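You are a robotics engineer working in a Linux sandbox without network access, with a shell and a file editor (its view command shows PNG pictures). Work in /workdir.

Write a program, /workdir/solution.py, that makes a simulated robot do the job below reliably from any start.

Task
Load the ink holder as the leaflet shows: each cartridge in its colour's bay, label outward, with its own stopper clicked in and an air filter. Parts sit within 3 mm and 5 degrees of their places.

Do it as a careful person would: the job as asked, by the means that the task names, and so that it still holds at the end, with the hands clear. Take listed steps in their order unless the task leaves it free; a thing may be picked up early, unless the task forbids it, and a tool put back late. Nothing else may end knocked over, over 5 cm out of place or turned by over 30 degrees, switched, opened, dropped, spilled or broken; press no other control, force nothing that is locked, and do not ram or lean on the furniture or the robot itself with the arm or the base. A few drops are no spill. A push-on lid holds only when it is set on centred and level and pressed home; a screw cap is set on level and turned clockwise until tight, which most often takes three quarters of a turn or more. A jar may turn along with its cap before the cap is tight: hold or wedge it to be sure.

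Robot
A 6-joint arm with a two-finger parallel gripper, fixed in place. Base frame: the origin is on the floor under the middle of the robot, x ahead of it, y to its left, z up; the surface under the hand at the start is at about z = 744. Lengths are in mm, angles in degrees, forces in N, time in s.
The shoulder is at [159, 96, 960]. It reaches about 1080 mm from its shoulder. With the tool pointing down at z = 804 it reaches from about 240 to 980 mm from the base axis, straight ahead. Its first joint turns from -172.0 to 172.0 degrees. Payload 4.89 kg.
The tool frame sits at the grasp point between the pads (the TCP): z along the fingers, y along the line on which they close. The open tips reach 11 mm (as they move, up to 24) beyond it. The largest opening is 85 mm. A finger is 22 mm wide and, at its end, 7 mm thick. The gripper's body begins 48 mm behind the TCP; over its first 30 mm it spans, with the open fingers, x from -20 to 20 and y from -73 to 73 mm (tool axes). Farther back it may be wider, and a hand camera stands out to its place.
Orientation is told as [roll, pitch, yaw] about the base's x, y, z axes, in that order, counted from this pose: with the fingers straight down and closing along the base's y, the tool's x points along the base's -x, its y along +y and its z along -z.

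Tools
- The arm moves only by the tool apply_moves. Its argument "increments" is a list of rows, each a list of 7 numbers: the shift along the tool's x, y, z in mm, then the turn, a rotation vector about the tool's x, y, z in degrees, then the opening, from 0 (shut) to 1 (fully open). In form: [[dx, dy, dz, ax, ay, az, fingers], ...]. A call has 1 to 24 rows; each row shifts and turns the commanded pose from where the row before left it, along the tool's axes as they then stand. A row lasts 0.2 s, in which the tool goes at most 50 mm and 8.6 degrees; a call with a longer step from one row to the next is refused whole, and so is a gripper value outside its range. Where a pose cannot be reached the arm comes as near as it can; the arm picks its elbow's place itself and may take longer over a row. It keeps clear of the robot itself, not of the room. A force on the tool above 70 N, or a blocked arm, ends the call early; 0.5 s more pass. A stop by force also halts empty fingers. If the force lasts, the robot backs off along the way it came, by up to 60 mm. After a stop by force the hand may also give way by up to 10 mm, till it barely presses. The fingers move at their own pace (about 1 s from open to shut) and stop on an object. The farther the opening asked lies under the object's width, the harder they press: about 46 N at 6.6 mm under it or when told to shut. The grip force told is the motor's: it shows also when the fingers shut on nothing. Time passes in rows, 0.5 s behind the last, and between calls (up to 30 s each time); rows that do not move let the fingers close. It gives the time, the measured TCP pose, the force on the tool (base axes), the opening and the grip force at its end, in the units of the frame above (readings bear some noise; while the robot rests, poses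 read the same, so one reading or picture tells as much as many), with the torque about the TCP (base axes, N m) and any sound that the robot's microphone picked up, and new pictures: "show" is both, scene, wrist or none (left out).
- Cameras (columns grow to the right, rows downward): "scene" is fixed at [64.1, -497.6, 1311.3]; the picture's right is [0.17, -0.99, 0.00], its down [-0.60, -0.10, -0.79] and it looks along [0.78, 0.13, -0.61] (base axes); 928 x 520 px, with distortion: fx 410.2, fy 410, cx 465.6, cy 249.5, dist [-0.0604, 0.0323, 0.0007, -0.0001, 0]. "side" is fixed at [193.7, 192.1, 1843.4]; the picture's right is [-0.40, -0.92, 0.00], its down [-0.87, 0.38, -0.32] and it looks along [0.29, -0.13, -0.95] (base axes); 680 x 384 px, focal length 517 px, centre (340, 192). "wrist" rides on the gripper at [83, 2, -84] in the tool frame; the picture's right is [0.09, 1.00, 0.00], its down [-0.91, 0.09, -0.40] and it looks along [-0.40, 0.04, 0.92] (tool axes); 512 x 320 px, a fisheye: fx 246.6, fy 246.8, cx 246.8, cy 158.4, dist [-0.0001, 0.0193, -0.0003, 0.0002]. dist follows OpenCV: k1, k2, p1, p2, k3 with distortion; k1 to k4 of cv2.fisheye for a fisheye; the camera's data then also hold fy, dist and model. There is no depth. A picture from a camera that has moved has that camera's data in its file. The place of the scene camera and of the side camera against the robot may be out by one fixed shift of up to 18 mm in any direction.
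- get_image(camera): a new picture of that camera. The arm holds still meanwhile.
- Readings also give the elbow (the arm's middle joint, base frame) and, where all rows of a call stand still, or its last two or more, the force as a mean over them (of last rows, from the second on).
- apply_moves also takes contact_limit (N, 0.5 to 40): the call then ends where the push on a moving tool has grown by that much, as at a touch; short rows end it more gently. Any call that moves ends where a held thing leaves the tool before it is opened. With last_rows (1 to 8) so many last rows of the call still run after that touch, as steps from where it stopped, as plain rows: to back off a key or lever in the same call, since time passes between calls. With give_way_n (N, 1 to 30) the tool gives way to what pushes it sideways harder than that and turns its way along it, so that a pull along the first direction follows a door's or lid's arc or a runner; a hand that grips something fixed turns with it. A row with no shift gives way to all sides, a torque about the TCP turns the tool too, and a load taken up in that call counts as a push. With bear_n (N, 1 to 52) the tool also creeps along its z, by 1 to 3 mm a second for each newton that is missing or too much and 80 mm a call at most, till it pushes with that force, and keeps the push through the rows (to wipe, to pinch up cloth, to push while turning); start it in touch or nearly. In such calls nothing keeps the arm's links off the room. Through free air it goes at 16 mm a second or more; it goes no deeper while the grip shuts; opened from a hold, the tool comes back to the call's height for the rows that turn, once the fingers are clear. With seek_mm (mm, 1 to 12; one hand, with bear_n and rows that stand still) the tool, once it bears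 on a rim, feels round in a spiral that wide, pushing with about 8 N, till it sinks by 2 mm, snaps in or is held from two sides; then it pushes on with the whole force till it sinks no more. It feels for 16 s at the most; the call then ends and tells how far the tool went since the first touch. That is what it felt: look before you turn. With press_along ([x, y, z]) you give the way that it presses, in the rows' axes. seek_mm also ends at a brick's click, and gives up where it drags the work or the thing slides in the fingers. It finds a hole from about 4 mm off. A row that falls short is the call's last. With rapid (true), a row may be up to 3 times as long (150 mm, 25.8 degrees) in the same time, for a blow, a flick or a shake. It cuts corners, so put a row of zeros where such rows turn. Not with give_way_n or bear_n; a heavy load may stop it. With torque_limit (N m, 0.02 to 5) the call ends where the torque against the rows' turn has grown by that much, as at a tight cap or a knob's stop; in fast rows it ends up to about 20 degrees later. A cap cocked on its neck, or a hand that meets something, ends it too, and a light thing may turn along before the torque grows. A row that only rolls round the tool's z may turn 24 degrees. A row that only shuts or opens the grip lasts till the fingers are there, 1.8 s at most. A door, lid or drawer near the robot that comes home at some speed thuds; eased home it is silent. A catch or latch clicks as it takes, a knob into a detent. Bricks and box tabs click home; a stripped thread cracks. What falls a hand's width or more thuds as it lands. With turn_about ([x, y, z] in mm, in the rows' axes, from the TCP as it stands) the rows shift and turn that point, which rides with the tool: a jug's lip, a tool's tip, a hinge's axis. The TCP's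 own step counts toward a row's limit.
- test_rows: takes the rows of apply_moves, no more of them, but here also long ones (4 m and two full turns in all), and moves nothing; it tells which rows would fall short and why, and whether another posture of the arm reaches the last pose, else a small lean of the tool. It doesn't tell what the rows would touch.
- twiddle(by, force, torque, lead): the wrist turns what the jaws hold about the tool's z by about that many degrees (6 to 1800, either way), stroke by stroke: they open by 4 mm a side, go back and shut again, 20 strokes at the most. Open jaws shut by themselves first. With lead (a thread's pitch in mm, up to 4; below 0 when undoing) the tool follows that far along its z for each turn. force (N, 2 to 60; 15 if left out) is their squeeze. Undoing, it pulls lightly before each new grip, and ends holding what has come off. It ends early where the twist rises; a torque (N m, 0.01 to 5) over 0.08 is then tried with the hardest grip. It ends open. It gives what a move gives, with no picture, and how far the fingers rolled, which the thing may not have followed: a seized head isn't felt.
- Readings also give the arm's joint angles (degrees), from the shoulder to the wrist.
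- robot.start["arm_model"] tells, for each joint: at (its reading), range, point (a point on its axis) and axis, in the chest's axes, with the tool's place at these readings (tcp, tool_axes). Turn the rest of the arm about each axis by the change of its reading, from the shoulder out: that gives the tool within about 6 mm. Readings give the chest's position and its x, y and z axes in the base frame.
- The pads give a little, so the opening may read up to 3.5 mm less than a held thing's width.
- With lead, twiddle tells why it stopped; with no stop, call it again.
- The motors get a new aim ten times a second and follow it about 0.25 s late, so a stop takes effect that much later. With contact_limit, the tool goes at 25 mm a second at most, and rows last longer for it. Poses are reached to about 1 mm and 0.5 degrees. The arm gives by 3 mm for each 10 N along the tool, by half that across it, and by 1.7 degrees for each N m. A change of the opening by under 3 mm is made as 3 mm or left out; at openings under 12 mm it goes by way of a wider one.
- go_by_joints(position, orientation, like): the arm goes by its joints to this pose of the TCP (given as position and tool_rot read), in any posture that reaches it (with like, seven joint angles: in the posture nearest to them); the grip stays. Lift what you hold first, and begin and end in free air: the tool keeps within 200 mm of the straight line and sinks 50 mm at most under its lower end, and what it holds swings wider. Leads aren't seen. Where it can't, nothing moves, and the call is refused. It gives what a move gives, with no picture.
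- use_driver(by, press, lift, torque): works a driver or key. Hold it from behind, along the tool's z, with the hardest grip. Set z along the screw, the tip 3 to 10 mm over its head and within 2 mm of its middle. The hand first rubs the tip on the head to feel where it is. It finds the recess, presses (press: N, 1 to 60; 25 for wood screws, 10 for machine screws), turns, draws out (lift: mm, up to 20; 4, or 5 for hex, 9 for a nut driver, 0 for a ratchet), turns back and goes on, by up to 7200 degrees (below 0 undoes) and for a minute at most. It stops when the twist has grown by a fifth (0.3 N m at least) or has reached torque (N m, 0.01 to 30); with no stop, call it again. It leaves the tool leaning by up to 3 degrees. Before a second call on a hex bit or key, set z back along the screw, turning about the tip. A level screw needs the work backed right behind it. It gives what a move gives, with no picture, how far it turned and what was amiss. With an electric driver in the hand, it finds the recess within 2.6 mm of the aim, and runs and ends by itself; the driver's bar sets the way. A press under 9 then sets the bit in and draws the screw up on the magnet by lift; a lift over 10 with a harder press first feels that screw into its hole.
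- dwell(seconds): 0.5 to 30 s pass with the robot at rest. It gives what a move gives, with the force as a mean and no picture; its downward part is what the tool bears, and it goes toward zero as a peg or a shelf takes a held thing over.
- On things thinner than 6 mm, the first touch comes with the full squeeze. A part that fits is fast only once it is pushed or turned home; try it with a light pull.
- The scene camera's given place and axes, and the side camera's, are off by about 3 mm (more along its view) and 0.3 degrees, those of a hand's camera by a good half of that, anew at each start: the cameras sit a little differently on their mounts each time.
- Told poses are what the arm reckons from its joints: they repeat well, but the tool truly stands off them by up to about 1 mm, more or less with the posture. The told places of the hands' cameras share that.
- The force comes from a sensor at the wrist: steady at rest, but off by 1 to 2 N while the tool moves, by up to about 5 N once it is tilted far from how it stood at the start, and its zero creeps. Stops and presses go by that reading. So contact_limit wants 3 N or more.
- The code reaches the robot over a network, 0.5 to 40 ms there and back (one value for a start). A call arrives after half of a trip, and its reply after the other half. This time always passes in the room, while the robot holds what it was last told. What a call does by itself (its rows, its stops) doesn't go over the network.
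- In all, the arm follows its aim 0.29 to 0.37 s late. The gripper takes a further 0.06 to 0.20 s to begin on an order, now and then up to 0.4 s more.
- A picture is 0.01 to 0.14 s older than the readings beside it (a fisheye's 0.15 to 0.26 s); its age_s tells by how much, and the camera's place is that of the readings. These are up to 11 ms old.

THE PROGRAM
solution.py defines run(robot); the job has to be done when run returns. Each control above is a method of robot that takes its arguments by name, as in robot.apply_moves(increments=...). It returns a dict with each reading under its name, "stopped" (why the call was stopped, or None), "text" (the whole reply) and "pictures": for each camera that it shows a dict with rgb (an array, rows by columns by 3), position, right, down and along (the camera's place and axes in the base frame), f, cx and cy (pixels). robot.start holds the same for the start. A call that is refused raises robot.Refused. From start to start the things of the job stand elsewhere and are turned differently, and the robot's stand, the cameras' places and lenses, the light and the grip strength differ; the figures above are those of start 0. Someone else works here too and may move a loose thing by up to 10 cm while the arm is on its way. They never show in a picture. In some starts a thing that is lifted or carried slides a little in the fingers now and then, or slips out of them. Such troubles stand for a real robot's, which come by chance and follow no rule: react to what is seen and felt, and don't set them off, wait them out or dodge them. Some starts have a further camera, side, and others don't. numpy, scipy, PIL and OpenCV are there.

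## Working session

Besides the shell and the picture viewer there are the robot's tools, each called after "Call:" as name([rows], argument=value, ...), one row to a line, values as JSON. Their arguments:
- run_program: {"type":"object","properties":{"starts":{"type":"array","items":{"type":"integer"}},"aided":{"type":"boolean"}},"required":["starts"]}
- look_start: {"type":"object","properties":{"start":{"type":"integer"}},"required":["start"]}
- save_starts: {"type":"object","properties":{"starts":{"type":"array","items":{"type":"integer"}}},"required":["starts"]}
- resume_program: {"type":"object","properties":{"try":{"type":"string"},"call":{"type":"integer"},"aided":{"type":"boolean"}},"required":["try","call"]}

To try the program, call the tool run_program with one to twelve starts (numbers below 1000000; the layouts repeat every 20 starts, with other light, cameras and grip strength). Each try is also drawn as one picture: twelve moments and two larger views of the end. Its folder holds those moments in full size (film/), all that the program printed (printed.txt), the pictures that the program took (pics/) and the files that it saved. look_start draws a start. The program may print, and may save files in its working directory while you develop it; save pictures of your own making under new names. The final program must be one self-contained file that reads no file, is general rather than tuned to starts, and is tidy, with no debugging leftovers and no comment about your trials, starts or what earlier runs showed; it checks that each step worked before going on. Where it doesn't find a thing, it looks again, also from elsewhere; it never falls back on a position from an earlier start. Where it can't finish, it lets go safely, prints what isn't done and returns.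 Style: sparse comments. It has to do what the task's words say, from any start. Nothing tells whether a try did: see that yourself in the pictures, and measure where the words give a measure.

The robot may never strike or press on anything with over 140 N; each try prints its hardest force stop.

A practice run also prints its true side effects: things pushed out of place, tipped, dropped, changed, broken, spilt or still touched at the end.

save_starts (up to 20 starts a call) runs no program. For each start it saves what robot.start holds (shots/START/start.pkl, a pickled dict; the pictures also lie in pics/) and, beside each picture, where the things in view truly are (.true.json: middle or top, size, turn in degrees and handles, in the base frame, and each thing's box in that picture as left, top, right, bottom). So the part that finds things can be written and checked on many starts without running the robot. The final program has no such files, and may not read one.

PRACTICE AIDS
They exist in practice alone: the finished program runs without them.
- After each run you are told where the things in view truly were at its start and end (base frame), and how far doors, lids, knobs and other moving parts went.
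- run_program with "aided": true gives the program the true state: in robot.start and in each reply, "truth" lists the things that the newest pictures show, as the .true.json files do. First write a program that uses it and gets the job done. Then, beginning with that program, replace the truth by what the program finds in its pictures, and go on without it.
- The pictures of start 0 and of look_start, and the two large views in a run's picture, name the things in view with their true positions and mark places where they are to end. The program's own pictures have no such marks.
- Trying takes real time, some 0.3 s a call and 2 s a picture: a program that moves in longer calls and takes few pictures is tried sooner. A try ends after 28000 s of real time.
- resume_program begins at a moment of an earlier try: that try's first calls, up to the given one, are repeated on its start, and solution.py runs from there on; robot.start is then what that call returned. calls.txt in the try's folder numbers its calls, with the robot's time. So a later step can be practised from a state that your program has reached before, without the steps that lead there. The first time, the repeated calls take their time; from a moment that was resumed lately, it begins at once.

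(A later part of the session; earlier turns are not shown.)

Call:
run_program(starts=[0,1,2,3,4,5,6,7,8,9], aided=true)

```text
start 0: the program ran to its end; ended at 82 s after 52 calls; force stops 0; side effects: none; picture: runs/008_start0/film.png
truly, at the start (base frame, mm): black ink cartridge middle [398.0, -54.0, 792.0], turned -179.0 degrees; air filter middle [590.0, -17.0, 772.0], turned -105.0 degrees; cyan ink cartridge middle [553.0, 124.0, 792.0], turned 72.0 degrees; air filter middle [367.0, -329.0, 760.0], turned -72.0 degrees; magenta ink cartridge middle [605.0, 357.0, 792.0], turned 160.0 degrees; air filter middle [345.0, -273.0, 760.0], turned -126.0 degrees; yellow ink cartridge middle [704.0, 160.0, 792.0], turned -150.0 degrees; air filter middle [643.0, -577.0, 760.0], turned 111.0 degrees; orange ink cartridge middle [502.0, 260.0, 792.0], turned -115.0 degrees; air filter middle [432.0, -208.0, 760.0], turned -125.0 degrees; grey ink cartridge middle [568.0, 283.0, 792.0], turned -11.0 degrees; air filter middle [731.0, -160.0, 754.0], turned 81.0 degrees; black stopper middle [456.0, -105.0, 752.0], turned 102.0 degrees; cyan stopper middle [418.0, -383.0, 752.0], turned -139.0 degrees; magenta stopper middle [686.0, -232.0, 752.0], turned 10.0 degrees; yellow stopper middle [487.0, -23.0, 752.0], turned -61.0 degrees
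truly, at the end (base frame, mm): black ink cartridge middle [398.0, -54.0, 792.0], turned -179.0 degrees; air filter middle [590.0, -17.0, 772.0], turned -105.0 degrees; cyan ink cartridge middle [553.0, 124.0, 792.0], turned 72.0 degrees; air filter middle [367.0, -329.0, 760.0], turned -72.0 degrees; magenta ink cartridge middle [605.0, 357.0, 792.0], turned 160.0 degrees; air filter middle [345.0, -273.0, 760.0], turned -126.0 degrees; yellow ink cartridge middle [704.0, 160.0, 792.0], turned -150.0 degrees; air filter middle [643.0, -577.0, 760.0], turned 111.0 degrees; orange ink cartridge middle [502.0, 260.0, 792.0], turned -115.0 degrees; air filter middle [432.0, -208.0, 760.0], turned -125.0 degrees; grey ink cartridge middle [568.0, 283.0, 792.0], turned -11.0 degrees; air filter middle [731.0, -160.0, 754.0], turned 81.0 degrees; black stopper middle [456.0, -105.0, 752.0], turned 102.0 degrees; cyan stopper middle [418.0, -383.0, 752.0], turned -139.0 degrees; magenta stopper middle [686.0, -232.0, 752.0], turned 10.0 degrees; yellow stopper middle [487.0, -23.0, 752.0], turned -61.0 degrees

start 1: the program ran to its end; ended at 83 s after 52 calls; force stops 0; side effects: none; picture: runs/008_start1/film.png
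truly, at the start (base frame, mm): black ink cartridge middle [604.0, 126.0, 788.0], turned -15.0 degrees; air filter middle [620.0, -154.0, 756.0], turned 85.0 degrees; cyan ink cartridge middle [845.0, 437.0, 788.0], turned -178.0 degrees; air filter middle [894.0, 27.0, 756.0], turned -71.0 degrees; magenta ink cartridge middle [746.0, 459.0, 788.0], turned 65.0 degrees; air filter middle [885.0, 236.0, 756.0], turned 40.0 degrees; yellow ink cartridge middle [556.0, 354.0, 788.0], turned 68.0 degrees; air filter middle [542.0, 97.0, 756.0], turned 26.0 degrees; orange ink cartridge middle [592.0, 223.0, 788.0], turned -12.0 degrees; air filter middle [896.0, -166.0, 756.0], turned -4.0 degrees; grey ink cartridge middle [731.0, 571.0, 788.0], turned 34.0 degrees; air filter middle [811.0, 178.0, 756.0], turned -85.0 degrees; black stopper middle [767.0, -186.0, 748.0], turned -129.0 degrees; cyan stopper middle [745.0, 61.0, 760.0], turned 11.0 degrees; magenta stopper middle [661.0, -245.0, 748.0], turned -135.0 degrees; yellow stopper middle [807.0, -14.0, 748.0], turned 67.0 degrees
truly, at the end (base frame, mm): black ink cartridge middle [604.0, 126.0, 788.0], turned -15.0 degrees; air filter middle [620.0, -154.0, 756.0], turned 85.0 degrees; cyan ink cartridge middle [845.0, 437.0, 788.0], turned -178.0 degrees; air filter middle [894.0, 27.0, 756.0], turned -71.0 degrees; magenta ink cartridge middle [746.0, 459.0, 788.0], turned 65.0 degrees; air filter middle [885.0, 236.0, 756.0], turned 40.0 degrees; yellow ink cartridge middle [556.0, 354.0, 788.0], turned 68.0 degrees; air filter middle [542.0, 97.0, 756.0], turned 26.0 degrees; orange ink cartridge middle [592.0, 223.0, 788.0], turned -12.0 degrees; air filter middle [896.0, -166.0, 756.0], turned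 -4.0 degrees; grey ink cartridge middle [731.0, 571.0, 788.0], turned 34.0 degrees; air filter middle [811.0, 178.0, 756.0], turned -85.0 degrees; black stopper middle [767.0, -186.0, 748.0], turned -129.0 degrees; cyan stopper middle [745.0, 61.0, 760.0], turned 11.0 degrees; magenta stopper middle [661.0, -245.0, 748.0], turned -135.0 degrees; yellow stopper middle [807.0, -14.0, 748.0], turned 67.0 degrees

start 2: the program ran to its end; ended at 84 s after 52 calls; force stops 0; side effects: none; picture: runs/008_start2/film.png
truly, at the start (base frame, mm): black ink cartridge middle [539.0, 270.0, 786.0], turned 20.0 degrees; air filter middle [699.0, -191.0, 754.0], turned -147.0 degrees; cyan ink cartridge middle [649.0, 359.0, 786.0], turned 69.0 degrees; air filter middle [731.0, -224.0, 748.0], turned -32.0 degrees; magenta ink cartridge middle [530.0, 195.0, 786.0], turned -175.0 degrees; air filter middle [741.0, -375.0, 754.0], turned 167.0 degrees; yellow ink cartridge middle [491.0, 405.0, 786.0], turned -174.0 degrees; air filter middle [551.0, -161.0, 754.0], turned -63.0 degrees; orange ink cartridge middle [732.0, 230.0, 786.0], turned 1.0 degrees; air filter middle [768.0, -202.0, 754.0], turned 101.0 degrees; grey ink cartridge middle [619.0, 234.0, 786.0], turned -164.0 degrees; air filter middle [703.0, -116.0, 754.0], turned 154.0 degrees; black stopper middle [477.0, -59.0, 746.0], turned -172.0 degrees; cyan stopper middle [440.0, 13.0, 746.0], turned 16.0 degrees; magenta stopper middle [504.0, -170.0, 746.0], turned 70.0 degrees; yellow stopper middle [724.0, -298.0, 746.0], turned -149.0 degrees
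truly, at the end (base frame, mm): black ink cartridge middle [539.0, 270.0, 786.0], turned 20.0 degrees; air filter middle [699.0, -191.0, 754.0], turned -147.0 degrees; cyan ink cartridge middle [649.0, 359.0, 786.0], turned 69.0 degrees; air filter middle [731.0, -224.0, 748.0], turned -32.0 degrees; magenta ink cartridge middle [530.0, 195.0, 786.0], turned -175.0 degrees; air filter middle [741.0, -375.0, 754.0], turned 167.0 degrees; yellow ink cartridge middle [491.0, 405.0, 786.0], turned -174.0 degrees; air filter middle [551.0, -161.0, 754.0], turned -63.0 degrees; orange ink cartridge middle [732.0, 230.0, 786.0], turned 1.0 degrees; air filter middle [768.0, -202.0, 754.0], turned 101.0 degrees; grey ink cartridge middle [619.0, 234.0, 786.0], turned -164.0 degrees; air filter middle [703.0, -116.0, 754.0], turned 154.0 degrees; black stopper middle [477.0, -59.0, 746.0], turned -172.0 degrees; cyan stopper middle [440.0, 13.0, 746.0], turned 16.0 degrees; magenta stopper middle [504.0, -170.0, 746.0], turned 70.0 degrees; yellow stopper middle [724.0, -298.0, 746.0], turned -149.0 degrees

start 3: the program ran to its end; ended at 87 s after 52 calls; force stops 0; side effects: none; picture: runs/008_start3/film.png
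truly, at the start (base frame, mm): black ink cartridge middle [515.0, 232.0, 782.0], turned -108.0 degrees; air filter middle [510.0, -9.0, 750.0], turned 179.0 degrees; cyan ink cartridge middle [709.0, 344.0, 782.0], turned 153.0 degrees; air filter middle [752.0, -5.0, 744.0], turned 105.0 degrees; magenta ink cartridge middle [700.0, 202.0, 782.0], turned -73.0 degrees; air filter middle [700.0, -68.0, 750.0], turned -24.0 degrees; yellow ink cartridge middle [422.0, 148.0, 782.0], turned -84.0 degrees; air filter middle [509.0, -114.0, 750.0], turned 96.0 degrees; orange ink cartridge middle [801.0, -18.0, 782.0], turned 24.0 degrees; air filter middle [768.0, -232.0, 750.0], turned 114.0 degrees; grey ink cartridge middle [615.0, 431.0, 782.0], turned 23.0 degrees; air filter middle [764.0, -295.0, 750.0], turned 42.0 degrees; black stopper middle [529.0, -418.0, 742.0], turned -87.0 degrees; cyan stopper middle [470.0, -141.0, 742.0], turned 93.0 degrees; magenta stopper middle [764.0, -347.0, 742.0], turned 92.0 degrees; yellow stopper middle [696.0, -397.0, 742.0], turned 127.0 degrees
truly, at the end (base frame, mm): black ink cartridge middle [515.0, 232.0, 782.0], turned -108.0 degrees; air filter middle [510.0, -9.0, 750.0], turned 179.0 degrees; cyan ink cartridge middle [709.0, 344.0, 782.0], turned 153.0 degrees; air filter middle [752.0, -5.0, 744.0], turned 105.0 degrees; magenta ink cartridge middle [700.0, 202.0, 782.0], turned -73.0 degrees; air filter middle [700.0, -68.0, 750.0], turned -24.0 degrees; yellow ink cartridge middle [422.0, 148.0, 782.0], turned -84.0 degrees; air filter middle [509.0, -114.0, 750.0], turned 96.0 degrees; orange ink cartridge middle [801.0, -18.0, 782.0], turned 24.0 degrees; air filter middle [768.0, -232.0, 750.0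], turned 114.0 degrees; grey ink cartridge middle [615.0, 431.0, 782.0], turned 23.0 degrees; air filter middle [764.0, -295.0, 750.0], turned 42.0 degrees; black stopper middle [529.0, -418.0, 742.0], turned -87.0 degrees; cyan stopper middle [470.0, -141.0, 742.0], turned 93.0 degrees; magenta stopper middle [764.0, -347.0, 742.0], turned 92.0 degrees; yellow stopper middle [696.0, -397.0, 742.0], turned 127.0 degrees

start 4: the program ran to its end; ended at 82 s after 52 calls; force stops 0; side effects: none; picture: runs/008_start4/film.png
truly, at the start (base frame, mm): black ink cartridge middle [698.0, 100.0, 792.0], turned -82.0 degrees; air filter middle [619.0, -90.0, 760.0], turned 5.0 degrees; cyan ink cartridge middle [726.0, 195.0, 792.0], turned -102.0 degrees; air filter middle [756.0, -254.0, 760.0], turned -178.0 degrees; magenta ink cartridge middle [639.0, 309.0, 792.0], turned 99.0 degrees; air filter middle [807.0, -471.0, 760.0], turned 11.0 degrees; yellow ink cartridge middle [773.0, 85.0, 792.0], turned 167.0 degrees; air filter middle [584.0, -184.0, 760.0], turned -76.0 degrees; orange ink cartridge middle [867.0, 210.0, 792.0], turned 177.0 degrees; air filter middle [846.0, -295.0, 760.0], turned -35.0 degrees; grey ink cartridge middle [577.0, -11.0, 792.0], turned 64.0 degrees; air filter middle [835.0, -242.0, 760.0], turned 76.0 degrees; black stopper middle [561.0, -476.0, 752.0], turned 56.0 degrees; cyan stopper middle [546.0, -416.0, 752.0], turned 37.0 degrees; magenta stopper middle [571.0, -256.0, 752.0], turned -38.0 degrees; yellow stopper middle [779.0, -198.0, 752.0], turned -74.0 degrees
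truly, at the end (base frame, mm): black ink cartridge middle [698.0, 100.0, 792.0], turned -82.0 degrees; air filter middle [619.0, -90.0, 760.0], turned 5.0 degrees; cyan ink cartridge middle [726.0, 195.0, 792.0], turned -102.0 degrees; air filter middle [756.0, -254.0, 760.0], turned -178.0 degrees; magenta ink cartridge middle [639.0, 309.0, 792.0], turned 99.0 degrees; air filter middle [807.0, -471.0, 760.0], turned 11.0 degrees; yellow ink cartridge middle [773.0, 85.0, 792.0], turned 167.0 degrees; air filter middle [584.0, -184.0, 760.0], turned -76.0 degrees; orange ink cartridge middle [867.0, 210.0, 792.0], turned 177.0 degrees; air filter middle [846.0, -295.0, 760.0], turned -35.0 degrees; grey ink cartridge middle [577.0, -11.0, 792.0], turned 64.0 degrees; air filter middle [835.0, -242.0, 760.0], turned 76.0 degrees; black stopper middle [561.0, -476.0, 752.0], turned 56.0 degrees; cyan stopper middle [546.0, -416.0, 752.0], turned 37.0 degrees; magenta stopper middle [571.0, -256.0, 752.0], turned -38.0 degrees; yellow stopper middle [779.0, -198.0, 752.0], turned -74.0 degrees

start 5: the program ran to its end; ended at 86 s after 52 calls; force stops 0; side effects: none; picture: runs/008_start5/film.png
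truly, at the start (base frame, mm): black ink cartridge middle [797.0, 171.0, 787.0], turned 127.0 degrees; air filter middle [823.0, -224.0, 755.0], turned 83.0 degrees; cyan ink cartridge middle [510.0, -52.0, 787.0], turned -16.0 degrees; air filter middle [757.0, -147.0, 755.0], turned 110.0 degrees; magenta ink cartridge middle [786.0, 265.0, 787.0], turned -72.0 degrees; air filter middle [714.0, -156.0, 755.0], turned -104.0 degrees; yellow ink cartridge middle [531.0, 171.0, 787.0], turned 105.0 degrees; air filter middle [817.0, -162.0, 755.0], turned -114.0 degrees; orange ink cartridge middle [559.0, 351.0, 787.0], turned 176.0 degrees; air filter middle [517.0, -233.0, 755.0], turned 19.0 degrees; grey ink cartridge middle [816.0, 66.0, 787.0], turned 153.0 degrees; air filter middle [689.0, -426.0, 755.0], turned -82.0 degrees; black stopper middle [648.0, -377.0, 747.0], turned -112.0 degrees; cyan stopper middle [519.0, -350.0, 747.0], turned -56.0 degrees; magenta stopper middle [591.0, -12.0, 747.0], turned -140.0 degrees; yellow stopper middle [719.0, 25.0, 747.0], turned -64.0 degrees
truly, at the end (base frame, mm): black ink cartridge middle [797.0, 171.0, 787.0], turned 127.0 degrees; air filter middle [823.0, -224.0, 755.0], turned 83.0 degrees; cyan ink cartridge middle [510.0, -52.0, 787.0], turned -16.0 degrees; air filter middle [757.0, -147.0, 755.0], turned 110.0 degrees; magenta ink cartridge middle [786.0, 265.0, 787.0], turned -72.0 degrees; air filter middle [714.0, -156.0, 755.0], turned -104.0 degrees; yellow ink cartridge middle [531.0, 171.0, 787.0], turned 105.0 degrees; air filter middle [817.0, -162.0, 755.0], turned -114.0 degrees; orange ink cartridge middle [559.0, 351.0, 787.0], turned 176.0 degrees; air filter middle [517.0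, -233.0, 755.0], turned 19.0 degrees; grey ink cartridge middle [816.0, 66.0, 787.0], turned 153.0 degrees; air filter middle [689.0, -426.0, 755.0], turned -82.0 degrees; black stopper middle [648.0, -377.0, 747.0], turned -112.0 degrees; cyan stopper middle [519.0, -350.0, 747.0], turned -56.0 degrees; magenta stopper middle [591.0, -12.0, 747.0], turned -140.0 degrees; yellow stopper middle [719.0, 25.0, 747.0], turned -64.0 degrees

start 6: the program ran to its end; ended at 88 s after 52 calls; force stops 0; side effects: none; picture: runs/008_start6/film.png
truly, at the start (base frame, mm): black ink cartridge middle [433.0, 446.0, 787.0], turned 77.0 degrees; air filter middle [770.0, -93.0, 755.0], turned 5.0 degrees; cyan ink cartridge middle [679.0, 403.0, 787.0], turned 124.0 degrees; air filter middle [721.0, 72.0, 749.0], turned -60.0 degrees; magenta ink cartridge middle [735.0, 352.0, 787.0], turned -152.0 degrees; air filter middle [705.0, -28.0, 755.0], turned -21.0 degrees; yellow ink cartridge middle [748.0, 242.0, 787.0], turned -11.0 degrees; air filter middle [490.0, -10.0, 755.0], turned -94.0 degrees; orange ink cartridge middle [503.0, 237.0, 787.0], turned -131.0 degrees; air filter middle [798.0, -196.0, 755.0], turned -32.0 degrees; grey ink cartridge middle [584.0, 589.0, 787.0], turned -24.0 degrees; air filter middle [495.0, 80.0, 755.0], turned 52.0 degrees; black stopper middle [511.0, 153.0, 747.0], turned -74.0 degrees; cyan stopper middle [715.0, -232.0, 747.0], turned -41.0 degrees; magenta stopper middle [725.0, -270.0, 747.0], turned -87.0 degrees; yellow stopper middle [559.0, 120.0, 747.0], turned -87.0 degrees
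truly, at the end (base frame, mm): black ink cartridge middle [433.0, 446.0, 787.0], turned 77.0 degrees; air filter middle [770.0, -93.0, 755.0], turned 5.0 degrees; cyan ink cartridge middle [679.0, 403.0, 787.0], turned 124.0 degrees; air filter middle [721.0, 72.0, 749.0], turned -60.0 degrees; magenta ink cartridge middle [735.0, 352.0, 787.0], turned -152.0 degrees; air filter middle [705.0, -28.0, 755.0], turned -21.0 degrees; yellow ink cartridge middle [748.0, 242.0, 787.0], turned -11.0 degrees; air filter middle [490.0, -10.0, 755.0], turned -94.0 degrees; orange ink cartridge middle [503.0, 237.0, 787.0], turned -131.0 degrees; air filter middle [798.0, -196.0, 755.0], turned -32.0 degrees; grey ink cartridge middle [584.0, 589.0, 787.0], turned -24.0 degrees; air filter middle [495.0, 80.0, 755.0], turned 52.0 degrees; black stopper middle [511.0, 153.0, 747.0], turned -74.0 degrees; cyan stopper middle [715.0, -232.0, 747.0], turned -41.0 degrees; magenta stopper middle [725.0, -270.0, 747.0], turned -87.0 degrees; yellow stopper middle [559.0, 120.0, 747.0], turned -87.0 degrees

start 7: the program ran to its end; ended at 86 s after 52 calls; force stops 0; side effects: none; picture: runs/008_start7/film.png
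truly, at the start (base frame, mm): black ink cartridge middle [858.0, 12.0, 789.0], turned -154.0 degrees; air filter middle [536.0, -280.0, 757.0], turned 163.0 degrees; cyan ink cartridge middle [665.0, 257.0, 789.0], turned -83.0 degrees; air filter middle [832.0, -172.0, 757.0], turned -155.0 degrees; magenta ink cartridge middle [601.0, 358.0, 789.0], turned -108.0 degrees; air filter middle [533.0, -394.0, 757.0], turned 87.0 degrees; yellow ink cartridge middle [486.0, 174.0, 789.0], turned 16.0 degrees; air filter middle [682.0, -237.0, 757.0], turned 116.0 degrees; orange ink cartridge middle [790.0, 239.0, 789.0], turned -49.0 degrees; air filter middle [599.0, -186.0, 757.0], turned -88.0 degrees; grey ink cartridge middle [801.0, 359.0, 789.0], turned 59.0 degrees; air filter middle [800.0, -41.0, 754.0], turned 135.0 degrees; black stopper middle [590.0, -384.0, 749.0], turned 10.0 degrees; cyan stopper middle [761.0, -26.0, 750.0], turned 174.0 degrees; magenta stopper middle [798.0, -389.0, 749.0], turned 122.0 degrees; yellow stopper middle [858.0, -63.0, 749.0], turned 85.0 degrees
truly, at the end (base frame, mm): black ink cartridge middle [858.0, 12.0, 789.0], turned -154.0 degrees; air filter middle [536.0, -280.0, 757.0], turned 163.0 degrees; cyan ink cartridge middle [665.0, 257.0, 789.0], turned -83.0 degrees; air filter middle [832.0, -172.0, 757.0], turned -155.0 degrees; magenta ink cartridge middle [601.0, 358.0, 789.0], turned -108.0 degrees; air filter middle [533.0, -394.0, 757.0], turned 87.0 degrees; yellow ink cartridge middle [486.0, 174.0, 789.0], turned 16.0 degrees; air filter middle [682.0, -237.0, 757.0], turned 116.0 degrees; orange ink cartridge middle [790.0, 239.0, 789.0], turned -49.0 degrees; air filter middle [599.0, -186.0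, 757.0], turned -88.0 degrees; grey ink cartridge middle [801.0, 359.0, 789.0], turned 59.0 degrees; air filter middle [800.0, -41.0, 754.0], turned 135.0 degrees; black stopper middle [590.0, -384.0, 749.0], turned 10.0 degrees; cyan stopper middle [761.0, -26.0, 750.0], turned 174.0 degrees; magenta stopper middle [798.0, -389.0, 749.0], turned 122.0 degrees; yellow stopper middle [858.0, -63.0, 749.0], turned 85.0 degrees

start 8: the program ran to its end; ended at 85 s after 52 calls; force stops 0; side effects: none; picture: runs/008_start8/film.png
truly, at the start (base frame, mm): black ink cartridge middle [498.0, 73.0, 787.0], turned 76.0 degrees; air filter middle [515.0, -122.0, 755.0], turned 132.0 degrees; cyan ink cartridge middle [795.0, -17.0, 787.0], turned -136.0 degrees; air filter middle [540.0, -485.0, 755.0], turned -10.0 degrees; magenta ink cartridge middle [690.0, 257.0, 787.0], turned -71.0 degrees; air filter middle [830.0, -598.0, 755.0], turned 41.0 degrees; yellow ink cartridge middle [450.0, -82.0, 787.0], turned 3.0 degrees; air filter middle [838.0, -457.0, 755.0], turned -54.0 degrees; orange ink cartridge middle [640.0, 135.0, 787.0], turned -113.0 degrees; air filter middle [489.0, -317.0, 755.0], turned 110.0 degrees; grey ink cartridge middle [525.0, -1.0, 787.0], turned -146.0 degrees; air filter middle [634.0, -365.0, 755.0], turned -40.0 degrees; black stopper middle [613.0, -249.0, 747.0], turned 85.0 degrees; cyan stopper middle [825.0, -343.0, 747.0], turned -12.0 degrees; magenta stopper middle [822.0, -500.0, 747.0], turned -149.0 degrees; yellow stopper middle [707.0, -343.0, 747.0], turned -108.0 degrees
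truly, at the end (base frame, mm): black ink cartridge middle [498.0, 73.0, 787.0], turned 76.0 degrees; air filter middle [515.0, -122.0, 755.0], turned 132.0 degrees; cyan ink cartridge middle [795.0, -17.0, 787.0], turned -136.0 degrees; air filter middle [540.0, -485.0, 755.0], turned -10.0 degrees; magenta ink cartridge middle [690.0, 257.0, 787.0], turned -71.0 degrees; air filter middle [830.0, -598.0, 755.0], turned 41.0 degrees; yellow ink cartridge middle [450.0, -82.0, 787.0], turned 3.0 degrees; air filter middle [838.0, -457.0, 755.0], turned -54.0 degrees; orange ink cartridge middle [640.0, 135.0, 787.0], turned -113.0 degrees; air filter middle [489.0, -317.0, 755.0], turned 110.0 degrees; grey ink cartridge middle [525.0, -1.0, 787.0], turned -146.0 degrees; air filter middle [634.0, -365.0, 755.0], turned -40.0 degrees; black stopper middle [613.0, -249.0, 747.0], turned 85.0 degrees; cyan stopper middle [825.0, -343.0, 747.0], turned -12.0 degrees; magenta stopper middle [822.0, -500.0, 747.0], turned -149.0 degrees; yellow stopper middle [707.0, -343.0, 747.0], turned -108.0 degrees

start 9: the program ran to its end; ended at 82 s after 52 calls; force stops 0; side effects: none; picture: runs/008_start9/film.png
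truly, at the start (base frame, mm): black ink cartridge middle [716.0, 265.0, 779.0], turned -66.0 degrees; air filter middle [814.0, -27.0, 741.0], turned 2.0 degrees; cyan ink cartridge middle [733.0, 357.0, 779.0], turned -92.0 degrees; air filter middle [917.0, -226.0, 747.0], turned 97.0 degrees; magenta ink cartridge middle [843.0, 334.0, 779.0], turned 71.0 degrees; air filter middle [913.0, -315.0, 747.0], turned 172.0 degrees; yellow ink cartridge middle [643.0, 257.0, 779.0], turned 13.0 degrees; air filter middle [832.0, 14.0, 741.0], turned -73.0 degrees; orange ink cartridge middle [829.0, 208.0, 779.0], turned 74.0 degrees; air filter middle [819.0, -400.0, 747.0], turned 15.0 degrees; grey ink cartridge middle [602.0, -23.0, 779.0], turned 44.0 degrees; air filter middle [910.0, -175.0, 747.0], turned 120.0 degrees; black stopper middle [654.0, -377.0, 739.0], turned -18.0 degrees; cyan stopper middle [856.0, -171.0, 739.0], turned 122.0 degrees; magenta stopper middle [884.0, -124.0, 739.0], turned -127.0 degrees; yellow stopper middle [909.0, 1.0, 739.0], turned 74.0 degrees
truly, at the end (base frame, mm): black ink cartridge middle [716.0, 265.0, 779.0], turned -66.0 degrees; air filter middle [814.0, -27.0, 741.0], turned 2.0 degrees; cyan ink cartridge middle [733.0, 357.0, 779.0], turned -92.0 degrees; air filter middle [917.0, -226.0, 747.0], turned 97.0 degrees; magenta ink cartridge middle [843.0, 334.0, 779.0], turned 71.0 degrees; air filter middle [913.0, -315.0, 747.0], turned 172.0 degrees; yellow ink cartridge middle [643.0, 257.0, 779.0], turned 13.0 degrees; air filter middle [832.0, 14.0, 741.0], turned -73.0 degrees; orange ink cartridge middle [829.0, 208.0, 779.0], turned 74.0 degrees; air filter middle [819.0, -400.0, 747.0], turned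 15.0 degrees; grey ink cartridge middle [602.0, -23.0, 779.0], turned 44.0 degrees; air filter middle [910.0, -175.0, 747.0], turned 120.0 degrees; black stopper middle [654.0, -377.0, 739.0], turned -18.0 degrees; cyan stopper middle [856.0, -171.0, 739.0], turned 122.0 degrees; magenta stopper middle [884.0, -124.0, 739.0], turned -127.0 degrees; yellow stopper middle [909.0, 1.0, 739.0], turned 74.0 degrees
```

Call:
run_program(starts=[10,11,12,13,14,16,17,18,19], aided=true)

```text
start 10: the program ran to its end; ended at 84 s after 52 calls; force stops 0; side effects: none; picture: runs/009_start10/film.png
truly, at the start (base frame, mm): black ink cartridge middle [460.0, 434.0, 783.0], turned 48.0 degrees; air filter middle [814.0, 134.0, 751.0], turned 38.0 degrees; cyan ink cartridge middle [743.0, 310.0, 783.0], turned -126.0 degrees; air filter middle [445.0, 25.0, 751.0], turned -10.0 degrees; magenta ink cartridge middle [681.0, 420.0, 783.0], turned -34.0 degrees; air filter middle [503.0, -13.0, 751.0], turned -55.0 degrees; yellow ink cartridge middle [607.0, 453.0, 783.0], turned 26.0 degrees; air filter middle [780.0, -18.0, 751.0], turned 59.0 degrees; orange ink cartridge middle [512.0, 324.0, 783.0], turned 116.0 degrees; air filter middle [568.0, -68.0, 751.0], turned -136.0 degrees; grey ink cartridge middle [582.0, 376.0, 783.0], turned -17.0 degrees; air filter middle [751.0, -323.0, 751.0], turned 0.0 degrees; black stopper middle [535.0, -268.0, 743.0], turned -25.0 degrees; cyan stopper middle [592.0, 120.0, 743.0], turned -105.0 degrees; magenta stopper middle [556.0, 7.0, 743.0], turned -20.0 degrees; yellow stopper middle [630.0, -267.0, 746.0], turned 172.0 degrees
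truly, at the end (base frame, mm): black ink cartridge middle [460.0, 434.0, 783.0], turned 48.0 degrees; air filter middle [814.0, 134.0, 751.0], turned 38.0 degrees; cyan ink cartridge middle [743.0, 310.0, 783.0], turned -126.0 degrees; air filter middle [445.0, 25.0, 751.0], turned -10.0 degrees; magenta ink cartridge middle [681.0, 420.0, 783.0], turned -34.0 degrees; air filter middle [503.0, -13.0, 751.0], turned -55.0 degrees; yellow ink cartridge middle [607.0, 453.0, 783.0], turned 26.0 degrees; air filter middle [780.0, -18.0, 751.0], turned 59.0 degrees; orange ink cartridge middle [512.0, 324.0, 783.0], turned 116.0 degrees; air filter middle [568.0, -68.0, 751.0], turned -136.0 degrees; grey ink cartridge middle [582.0, 376.0, 783.0], turned -17.0 degrees; air filter middle [751.0, -323.0, 751.0], turned 0.0 degrees; black stopper middle [535.0, -268.0, 743.0], turned -25.0 degrees; cyan stopper middle [592.0, 120.0, 743.0], turned -105.0 degrees; magenta stopper middle [556.0, 7.0, 743.0], turned -20.0 degrees; yellow stopper middle [630.0, -267.0, 746.0], turned 172.0 degrees

start 11: the program ran to its end; ended at 82 s after 52 calls; force stops 0; side effects: none; picture: runs/009_start11/film.png
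truly, at the start (base frame, mm): black ink cartridge middle [520.0, -10.0, 778.0], turned 176.0 degrees; air filter middle [629.0, -124.0, 746.0], turned -161.0 degrees; cyan ink cartridge middle [917.0, 319.0, 778.0], turned 6.0 degrees; air filter middle [819.0, -459.0, 746.0], turned -131.0 degrees; magenta ink cartridge middle [726.0, 271.0, 778.0], turned -16.0 degrees; air filter middle [769.0, -230.0, 740.0], turned -9.0 degrees; yellow ink cartridge middle [820.0, 177.0, 778.0], turned -179.0 degrees; air filter middle [580.0, -533.0, 746.0], turned -94.0 degrees; orange ink cartridge middle [823.0, 31.0, 778.0], turned 80.0 degrees; air filter middle [489.0, -219.0, 746.0], turned 121.0 degrees; grey ink cartridge middle [606.0, 194.0, 778.0], turned -93.0 degrees; air filter middle [771.0, -310.0, 746.0], turned -138.0 degrees; black stopper middle [551.0, -469.0, 738.0], turned 3.0 degrees; cyan stopper middle [775.0, -562.0, 738.0], turned -99.0 degrees; magenta stopper middle [869.0, -220.0, 740.0], turned 162.0 degrees; yellow stopper middle [812.0, -138.0, 738.0], turned -11.0 degrees
truly, at the end (base frame, mm): black ink cartridge middle [520.0, -10.0, 778.0], turned 176.0 degrees; air filter middle [629.0, -124.0, 746.0], turned -161.0 degrees; cyan ink cartridge middle [917.0, 319.0, 778.0], turned 6.0 degrees; air filter middle [819.0, -459.0, 746.0], turned -131.0 degrees; magenta ink cartridge middle [726.0, 271.0, 778.0], turned -16.0 degrees; air filter middle [769.0, -230.0, 740.0], turned -9.0 degrees; yellow ink cartridge middle [820.0, 177.0, 778.0], turned -179.0 degrees; air filter middle [580.0, -533.0, 746.0], turned -94.0 degrees; orange ink cartridge middle [823.0, 31.0, 778.0], turned 80.0 degrees; air filter middle [489.0,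 -219.0, 746.0], turned 121.0 degrees; grey ink cartridge middle [606.0, 194.0, 778.0], turned -93.0 degrees; air filter middle [771.0, -310.0, 746.0], turned -138.0 degrees; black stopper middle [551.0, -469.0, 738.0], turned 3.0 degrees; cyan stopper middle [775.0, -562.0, 738.0], turned -99.0 degrees; magenta stopper middle [869.0, -220.0, 740.0], turned 162.0 degrees; yellow stopper middle [812.0, -138.0, 738.0], turned -11.0 degrees

start 12: the program ran to its end; ended at 87 s after 52 calls; force stops 0; side effects: none; picture: runs/009_start12/film.png
truly, at the start (base frame, mm): black ink cartridge middle [852.0, 470.0, 797.0], turned 45.0 degrees; air filter middle [855.0, 103.0, 763.0], turned 56.0 degrees; cyan ink cartridge middle [735.0, 288.0, 797.0], turned -5.0 degrees; air filter middle [798.0, 41.0, 765.0], turned -132.0 degrees; magenta ink cartridge middle [627.0, 292.0, 797.0], turned 176.0 degrees; air filter middle [871.0, -131.0, 765.0], turned -140.0 degrees; yellow ink cartridge middle [655.0, 398.0, 797.0], turned 155.0 degrees; air filter middle [611.0, -33.0, 765.0], turned -178.0 degrees; orange ink cartridge middle [825.0, 406.0, 797.0], turned -106.0 degrees; air filter middle [573.0, 39.0, 765.0], turned 149.0 degrees; grey ink cartridge middle [896.0, 225.0, 797.0], turned -144.0 degrees; air filter middle [570.0, -139.0, 765.0], turned 146.0 degrees; black stopper middle [814.0, -332.0, 757.0], turned -161.0 degrees; cyan stopper middle [786.0, -139.0, 757.0], turned 101.0 degrees; magenta stopper middle [737.0, -20.0, 769.0], turned 175.0 degrees; yellow stopper middle [844.0, 17.0, 757.0], turned -161.0 degrees
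truly, at the end (base frame, mm): black ink cartridge middle [852.0, 470.0, 797.0], turned 45.0 degrees; air filter middle [855.0, 103.0, 763.0], turned 56.0 degrees; cyan ink cartridge middle [735.0, 288.0, 797.0], turned -5.0 degrees; air filter middle [798.0, 41.0, 765.0], turned -132.0 degrees; magenta ink cartridge middle [627.0, 292.0, 797.0], turned 176.0 degrees; air filter middle [871.0, -131.0, 765.0], turned -140.0 degrees; yellow ink cartridge middle [655.0, 398.0, 797.0], turned 155.0 degrees; air filter middle [611.0, -33.0, 765.0], turned -178.0 degrees; orange ink cartridge middle [825.0, 406.0, 797.0], turned -106.0 degrees; air filter middle [573.0, 39.0, 765.0], turned 149.0 degrees; grey ink cartridge middle [896.0, 225.0, 797.0], turned -144.0 degrees; air filter middle [570.0, -139.0, 765.0], turned 146.0 degrees; black stopper middle [814.0, -332.0, 757.0], turned -161.0 degrees; cyan stopper middle [786.0, -139.0, 757.0], turned 101.0 degrees; magenta stopper middle [737.0, -20.0, 769.0], turned 175.0 degrees; yellow stopper middle [844.0, 17.0, 757.0], turned -161.0 degrees

start 13: the program ran to its end; ended at 86 s after 52 calls; force stops 0; side effects: none; picture: runs/009_start13/film.png
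truly, at the start (base frame, mm): black ink cartridge middle [690.0, 393.0, 780.0], turned -31.0 degrees; air filter middle [689.0, 10.0, 748.0], turned 63.0 degrees; cyan ink cartridge middle [529.0, 278.0, 780.0], turned -11.0 degrees; air filter middle [766.0, 20.0, 760.0], turned -160.0 degrees; magenta ink cartridge middle [627.0, 286.0, 780.0], turned -88.0 degrees; air filter middle [606.0, -217.0, 748.0], turned 102.0 degrees; yellow ink cartridge middle [566.0, 158.0, 780.0], turned 38.0 degrees; air filter middle [607.0, -125.0, 748.0], turned 4.0 degrees; orange ink cartridge middle [803.0, 441.0, 780.0], turned -175.0 degrees; air filter middle [655.0, -207.0, 748.0], turned -179.0 degrees; grey ink cartridge middle [818.0, 280.0, 780.0], turned 19.0 degrees; air filter middle [655.0, 48.0, 748.0], turned -1.0 degrees; black stopper middle [904.0, -88.0, 740.0], turned 81.0 degrees; cyan stopper middle [673.0, 99.0, 740.0], turned 144.0 degrees; magenta stopper middle [596.0, 24.0, 740.0], turned 123.0 degrees; yellow stopper middle [680.0, -69.0, 740.0], turned -113.0 degrees
truly, at the end (base frame, mm): black ink cartridge middle [690.0, 393.0, 780.0], turned -31.0 degrees; air filter middle [689.0, 10.0, 748.0], turned 63.0 degrees; cyan ink cartridge middle [529.0, 278.0, 780.0], turned -11.0 degrees; air filter middle [766.0, 20.0, 760.0], turned -160.0 degrees; magenta ink cartridge middle [627.0, 286.0, 780.0], turned -88.0 degrees; air filter middle [606.0, -217.0, 748.0], turned 102.0 degrees; yellow ink cartridge middle [566.0, 158.0, 780.0], turned 38.0 degrees; air filter middle [607.0, -125.0, 748.0], turned 4.0 degrees; orange ink cartridge middle [803.0, 441.0, 780.0], turned -175.0 degrees; air filter middle [655.0, -207.0, 748.0],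 turned -179.0 degrees; grey ink cartridge middle [818.0, 280.0, 780.0], turned 19.0 degrees; air filter middle [655.0, 48.0, 748.0], turned -1.0 degrees; black stopper middle [904.0, -88.0, 740.0], turned 81.0 degrees; cyan stopper middle [673.0, 99.0, 740.0], turned 144.0 degrees; magenta stopper middle [596.0, 24.0, 740.0], turned 123.0 degrees; yellow stopper middle [680.0, -69.0, 740.0], turned -113.0 degrees

start 14: the program ran to its end; ended at 85 s after 52 calls; force stops 0; side effects: none; picture: runs/009_start14/film.png
truly, at the start (base frame, mm): black ink cartridge middle [670.0, 110.0, 782.0], turned 77.0 degrees; air filter middle [878.0, -386.0, 750.0], turned 133.0 degrees; cyan ink cartridge middle [736.0, 307.0, 782.0], turned -46.0 degrees; air filter middle [669.0, -210.0, 750.0], turned 165.0 degrees; magenta ink cartridge middle [549.0, -116.0, 782.0], turned 12.0 degrees; air filter middle [689.0, -504.0, 750.0], turned -46.0 degrees; yellow ink cartridge middle [720.0, 217.0, 782.0], turned -57.0 degrees; air filter middle [609.0, -236.0, 750.0], turned 103.0 degrees; orange ink cartridge middle [843.0, 90.0, 782.0], turned 173.0 degrees; air filter middle [690.0, -147.0, 750.0], turned -17.0 degrees; grey ink cartridge middle [774.0, 113.0, 782.0], turned -79.0 degrees; air filter middle [827.0, -263.0, 750.0], turned -90.0 degrees; black stopper middle [583.0, -367.0, 742.0], turned 157.0 degrees; cyan stopper middle [705.0, -270.0, 742.0], turned 31.0 degrees; magenta stopper middle [635.0, -531.0, 742.0], turned -99.0 degrees; yellow stopper middle [901.0, -257.0, 742.0], turned 21.0 degrees
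truly, at the end (base frame, mm): black ink cartridge middle [670.0, 110.0, 782.0], turned 77.0 degrees; air filter middle [878.0, -386.0, 750.0], turned 133.0 degrees; cyan ink cartridge middle [736.0, 307.0, 782.0], turned -46.0 degrees; air filter middle [669.0, -210.0, 750.0], turned 165.0 degrees; magenta ink cartridge middle [549.0, -116.0, 782.0], turned 12.0 degrees; air filter middle [689.0, -504.0, 750.0], turned -46.0 degrees; yellow ink cartridge middle [720.0, 217.0, 782.0], turned -57.0 degrees; air filter middle [609.0, -236.0, 750.0], turned 103.0 degrees; orange ink cartridge middle [843.0, 90.0, 782.0], turned 173.0 degrees; air filter middle [690.0, -147.0, 750.0], turned -17.0 degrees; grey ink cartridge middle [774.0, 113.0, 782.0], turned -79.0 degrees; air filter middle [827.0, -263.0, 750.0], turned -90.0 degrees; black stopper middle [583.0, -367.0, 742.0], turned 157.0 degrees; cyan stopper middle [705.0, -270.0, 742.0], turned 31.0 degrees; magenta stopper middle [635.0, -531.0, 742.0], turned -99.0 degrees; yellow stopper middle [901.0, -257.0, 742.0], turned 21.0 degrees

start 16: the program ran to its end; ended at 85 s after 52 calls; force stops 0; side effects: none; picture: runs/009_start16/film.png
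truly, at the start (base frame, mm): black ink cartridge middle [485.0, 318.0, 781.0], turned -58.0 degrees; air filter middle [623.0, -459.0, 749.0], turned 121.0 degrees; cyan ink cartridge middle [667.0, 385.0, 781.0], turned -180.0 degrees; air filter middle [408.0, -337.0, 743.0], turned 110.0 degrees; magenta ink cartridge middle [474.0, 114.0, 781.0], turned -146.0 degrees; air filter middle [705.0, -204.0, 749.0], turned 178.0 degrees; yellow ink cartridge middle [654.0, 205.0, 781.0], turned 175.0 degrees; air filter middle [382.0, -397.0, 749.0], turned 153.0 degrees; orange ink cartridge middle [461.0, 246.0, 781.0], turned 91.0 degrees; air filter middle [458.0, -52.0, 749.0], turned 116.0 degrees; grey ink cartridge middle [760.0, 132.0, 781.0], turned 179.0 degrees; air filter middle [713.0, -383.0, 749.0], turned -70.0 degrees; black stopper middle [470.0, -1.0, 741.0], turned -42.0 degrees; cyan stopper middle [537.0, -127.0, 741.0], turned 74.0 degrees; magenta stopper middle [721.0, -299.0, 741.0], turned -5.0 degrees; yellow stopper middle [437.0, -96.0, 741.0], turned -71.0 degrees
truly, at the end (base frame, mm): black ink cartridge middle [485.0, 318.0, 781.0], turned -58.0 degrees; air filter middle [623.0, -459.0, 749.0], turned 121.0 degrees; cyan ink cartridge middle [667.0, 385.0, 781.0], turned -180.0 degrees; air filter middle [408.0, -337.0, 743.0], turned 110.0 degrees; magenta ink cartridge middle [474.0, 114.0, 781.0], turned -146.0 degrees; air filter middle [705.0, -204.0, 749.0], turned 178.0 degrees; yellow ink cartridge middle [654.0, 205.0, 781.0], turned 175.0 degrees; air filter middle [382.0, -397.0, 749.0], turned 153.0 degrees; orange ink cartridge middle [461.0, 246.0, 781.0], turned 91.0 degrees; air filter middle [458.0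, -52.0, 749.0], turned 116.0 degrees; grey ink cartridge middle [760.0, 132.0, 781.0], turned 179.0 degrees; air filter middle [713.0, -383.0, 749.0], turned -70.0 degrees; black stopper middle [470.0, -1.0, 741.0], turned -42.0 degrees; cyan stopper middle [537.0, -127.0, 741.0], turned 74.0 degrees; magenta stopper middle [721.0, -299.0, 741.0], turned -5.0 degrees; yellow stopper middle [437.0, -96.0, 741.0], turned -71.0 degrees

start 17: the program ran to its end; ended at 86 s after 52 calls; force stops 0; side effects: none; picture: runs/009_start17/film.png
truly, at the start (base frame, mm): black ink cartridge middle [628.0, 390.0, 782.0], turned -143.0 degrees; air filter middle [388.0, -204.0, 750.0], turned -164.0 degrees; cyan ink cartridge middle [689.0, 187.0, 782.0], turned -116.0 degrees; air filter middle [656.0, 110.0, 750.0], turned -140.0 degrees; magenta ink cartridge middle [361.0, 273.0, 782.0], turned 176.0 degrees; air filter middle [568.0, -366.0, 750.0], turned 22.0 degrees; yellow ink cartridge middle [425.0, 208.0, 782.0], turned 5.0 degrees; air filter middle [389.0, -306.0, 750.0], turned -32.0 degrees; orange ink cartridge middle [568.0, 275.0, 782.0], turned -19.0 degrees; air filter middle [695.0, -277.0, 750.0], turned 23.0 degrees; grey ink cartridge middle [590.0, 544.0, 782.0], turned -101.0 degrees; air filter middle [522.0, -375.0, 750.0], turned -92.0 degrees; black stopper middle [735.0, -38.0, 742.0], turned 34.0 degrees; cyan stopper middle [720.0, -162.0, 742.0], turned 120.0 degrees; magenta stopper middle [410.0, -123.0, 742.0], turned 25.0 degrees; yellow stopper middle [431.0, 22.0, 742.0], turned 161.0 degrees
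truly, at the end (base frame, mm): black ink cartridge middle [628.0, 390.0, 782.0], turned -143.0 degrees; air filter middle [388.0, -204.0, 750.0], turned -164.0 degrees; cyan ink cartridge middle [689.0, 187.0, 782.0], turned -116.0 degrees; air filter middle [656.0, 110.0, 750.0], turned -140.0 degrees; magenta ink cartridge middle [361.0, 273.0, 782.0], turned 176.0 degrees; air filter middle [568.0, -366.0, 750.0], turned 22.0 degrees; yellow ink cartridge middle [425.0, 208.0, 782.0], turned 5.0 degrees; air filter middle [389.0, -306.0, 750.0], turned -32.0 degrees; orange ink cartridge middle [568.0, 275.0, 782.0], turned -19.0 degrees; air filter middle [695.0, -277.0, 750.0], turned 23.0 degrees; grey ink cartridge middle [590.0, 544.0, 782.0], turned -101.0 degrees; air filter middle [522.0, -375.0, 750.0], turned -92.0 degrees; black stopper middle [735.0, -38.0, 742.0], turned 34.0 degrees; cyan stopper middle [720.0, -162.0, 742.0], turned 120.0 degrees; magenta stopper middle [410.0, -123.0, 742.0], turned 25.0 degrees; yellow stopper middle [431.0, 22.0, 742.0], turned 161.0 degrees

start 18: the program ran to its end; ended at 82 s after 52 calls; force stops 0; side effects: none; picture: runs/009_start18/film.png
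truly, at the start (base frame, mm): black ink cartridge middle [643.0, 243.0, 797.0], turned -139.0 degrees; air filter middle [823.0, -48.0, 759.0], turned -167.0 degrees; cyan ink cartridge middle [826.0, 132.0, 797.0], turned -172.0 degrees; air filter middle [807.0, -265.0, 765.0], turned -134.0 degrees; magenta ink cartridge middle [566.0, 73.0, 797.0], turned -90.0 degrees; air filter middle [570.0, -270.0, 765.0], turned -162.0 degrees; yellow ink cartridge middle [664.0, 77.0, 797.0], turned -91.0 degrees; air filter middle [575.0, -22.0, 765.0], turned 17.0 degrees; orange ink cartridge middle [773.0, 253.0, 797.0], turned -156.0 degrees; air filter middle [878.0, -267.0, 765.0], turned 103.0 degrees; grey ink cartridge middle [631.0, 396.0, 797.0], turned -59.0 degrees; air filter middle [626.0, -261.0, 765.0], turned 149.0 degrees; black stopper middle [614.0, -505.0, 757.0], turned 146.0 degrees; cyan stopper middle [563.0, -385.0, 757.0], turned -56.0 degrees; magenta stopper middle [639.0, -44.0, 757.0], turned -77.0 degrees; yellow stopper middle [612.0, -197.0, 757.0], turned 14.0 degrees
truly, at the end (base frame, mm): black ink cartridge middle [643.0, 243.0, 797.0], turned -139.0 degrees; air filter middle [823.0, -48.0, 759.0], turned -167.0 degrees; cyan ink cartridge middle [826.0, 132.0, 797.0], turned -172.0 degrees; air filter middle [807.0, -265.0, 765.0], turned -134.0 degrees; magenta ink cartridge middle [566.0, 73.0, 797.0], turned -90.0 degrees; air filter middle [570.0, -270.0, 765.0], turned -162.0 degrees; yellow ink cartridge middle [664.0, 77.0, 797.0], turned -91.0 degrees; air filter middle [575.0, -22.0, 765.0], turned 17.0 degrees; orange ink cartridge middle [773.0, 253.0, 797.0], turned -156.0 degrees; air filter middle [878.0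, -267.0, 765.0], turned 103.0 degrees; grey ink cartridge middle [631.0, 396.0, 797.0], turned -59.0 degrees; air filter middle [626.0, -261.0, 765.0], turned 149.0 degrees; black stopper middle [614.0, -505.0, 757.0], turned 146.0 degrees; cyan stopper middle [563.0, -385.0, 757.0], turned -56.0 degrees; magenta stopper middle [639.0, -44.0, 757.0], turned -77.0 degrees; yellow stopper middle [612.0, -197.0, 757.0], turned 14.0 degrees

start 19: the program ran to its end; ended at 88 s after 52 calls; force stops 0; side effects: none; picture: runs/009_start19/film.png
truly, at the start (base frame, mm): black ink cartridge middle [809.0, 455.0, 789.0], turned -175.0 degrees; air filter middle [692.0, -444.0, 757.0], turned 136.0 degrees; cyan ink cartridge middle [676.0, 383.0, 789.0], turned 101.0 degrees; air filter middle [739.0, -167.0, 757.0], turned -113.0 degrees; magenta ink cartridge middle [812.0, 251.0, 789.0], turned 92.0 degrees; air filter middle [539.0, -52.0, 757.0], turned 80.0 degrees; yellow ink cartridge middle [518.0, 186.0, 789.0], turned 80.0 degrees; air filter middle [436.0, -52.0, 757.0], turned -152.0 degrees; orange ink cartridge middle [657.0, 251.0, 789.0], turned -83.0 degrees; air filter middle [541.0, -97.0, 757.0], turned 20.0 degrees; grey ink cartridge middle [538.0, 305.0, 789.0], turned -180.0 degrees; air filter middle [436.0, -167.0, 757.0], turned -90.0 degrees; black stopper middle [614.0, -164.0, 749.0], turned 3.0 degrees; cyan stopper middle [761.0, -218.0, 749.0], turned 73.0 degrees; magenta stopper middle [587.0, -26.0, 749.0], turned -140.0 degrees; yellow stopper middle [741.0, 48.0, 749.0], turned 66.0 degrees
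truly, at the end (base frame, mm): black ink cartridge middle [809.0, 455.0, 789.0], turned -175.0 degrees; air filter middle [692.0, -444.0, 757.0], turned 136.0 degrees; cyan ink cartridge middle [676.0, 383.0, 789.0], turned 101.0 degrees; air filter middle [739.0, -167.0, 757.0], turned -113.0 degrees; magenta ink cartridge middle [812.0, 251.0, 789.0], turned 92.0 degrees; air filter middle [539.0, -52.0, 757.0], turned 80.0 degrees; yellow ink cartridge middle [518.0, 186.0, 789.0], turned 80.0 degrees; air filter middle [436.0, -52.0, 757.0], turned -152.0 degrees; orange ink cartridge middle [657.0, 251.0, 789.0], turned -83.0 degrees; air filter middle [541.0, -97.0, 757.0], turned 20.0 degrees; grey ink cartridge middle [538.0, 305.0, 789.0], turned -180.0 degrees; air filter middle [436.0, -167.0, 757.0], turned -90.0 degrees; black stopper middle [614.0, -164.0, 749.0], turned 3.0 degrees; cyan stopper middle [761.0, -218.0, 749.0], turned 73.0 degrees; magenta stopper middle [587.0, -26.0, 749.0], turned -140.0 degrees; yellow stopper middle [741.0, 48.0, 749.0], turned 66.0 degrees
```

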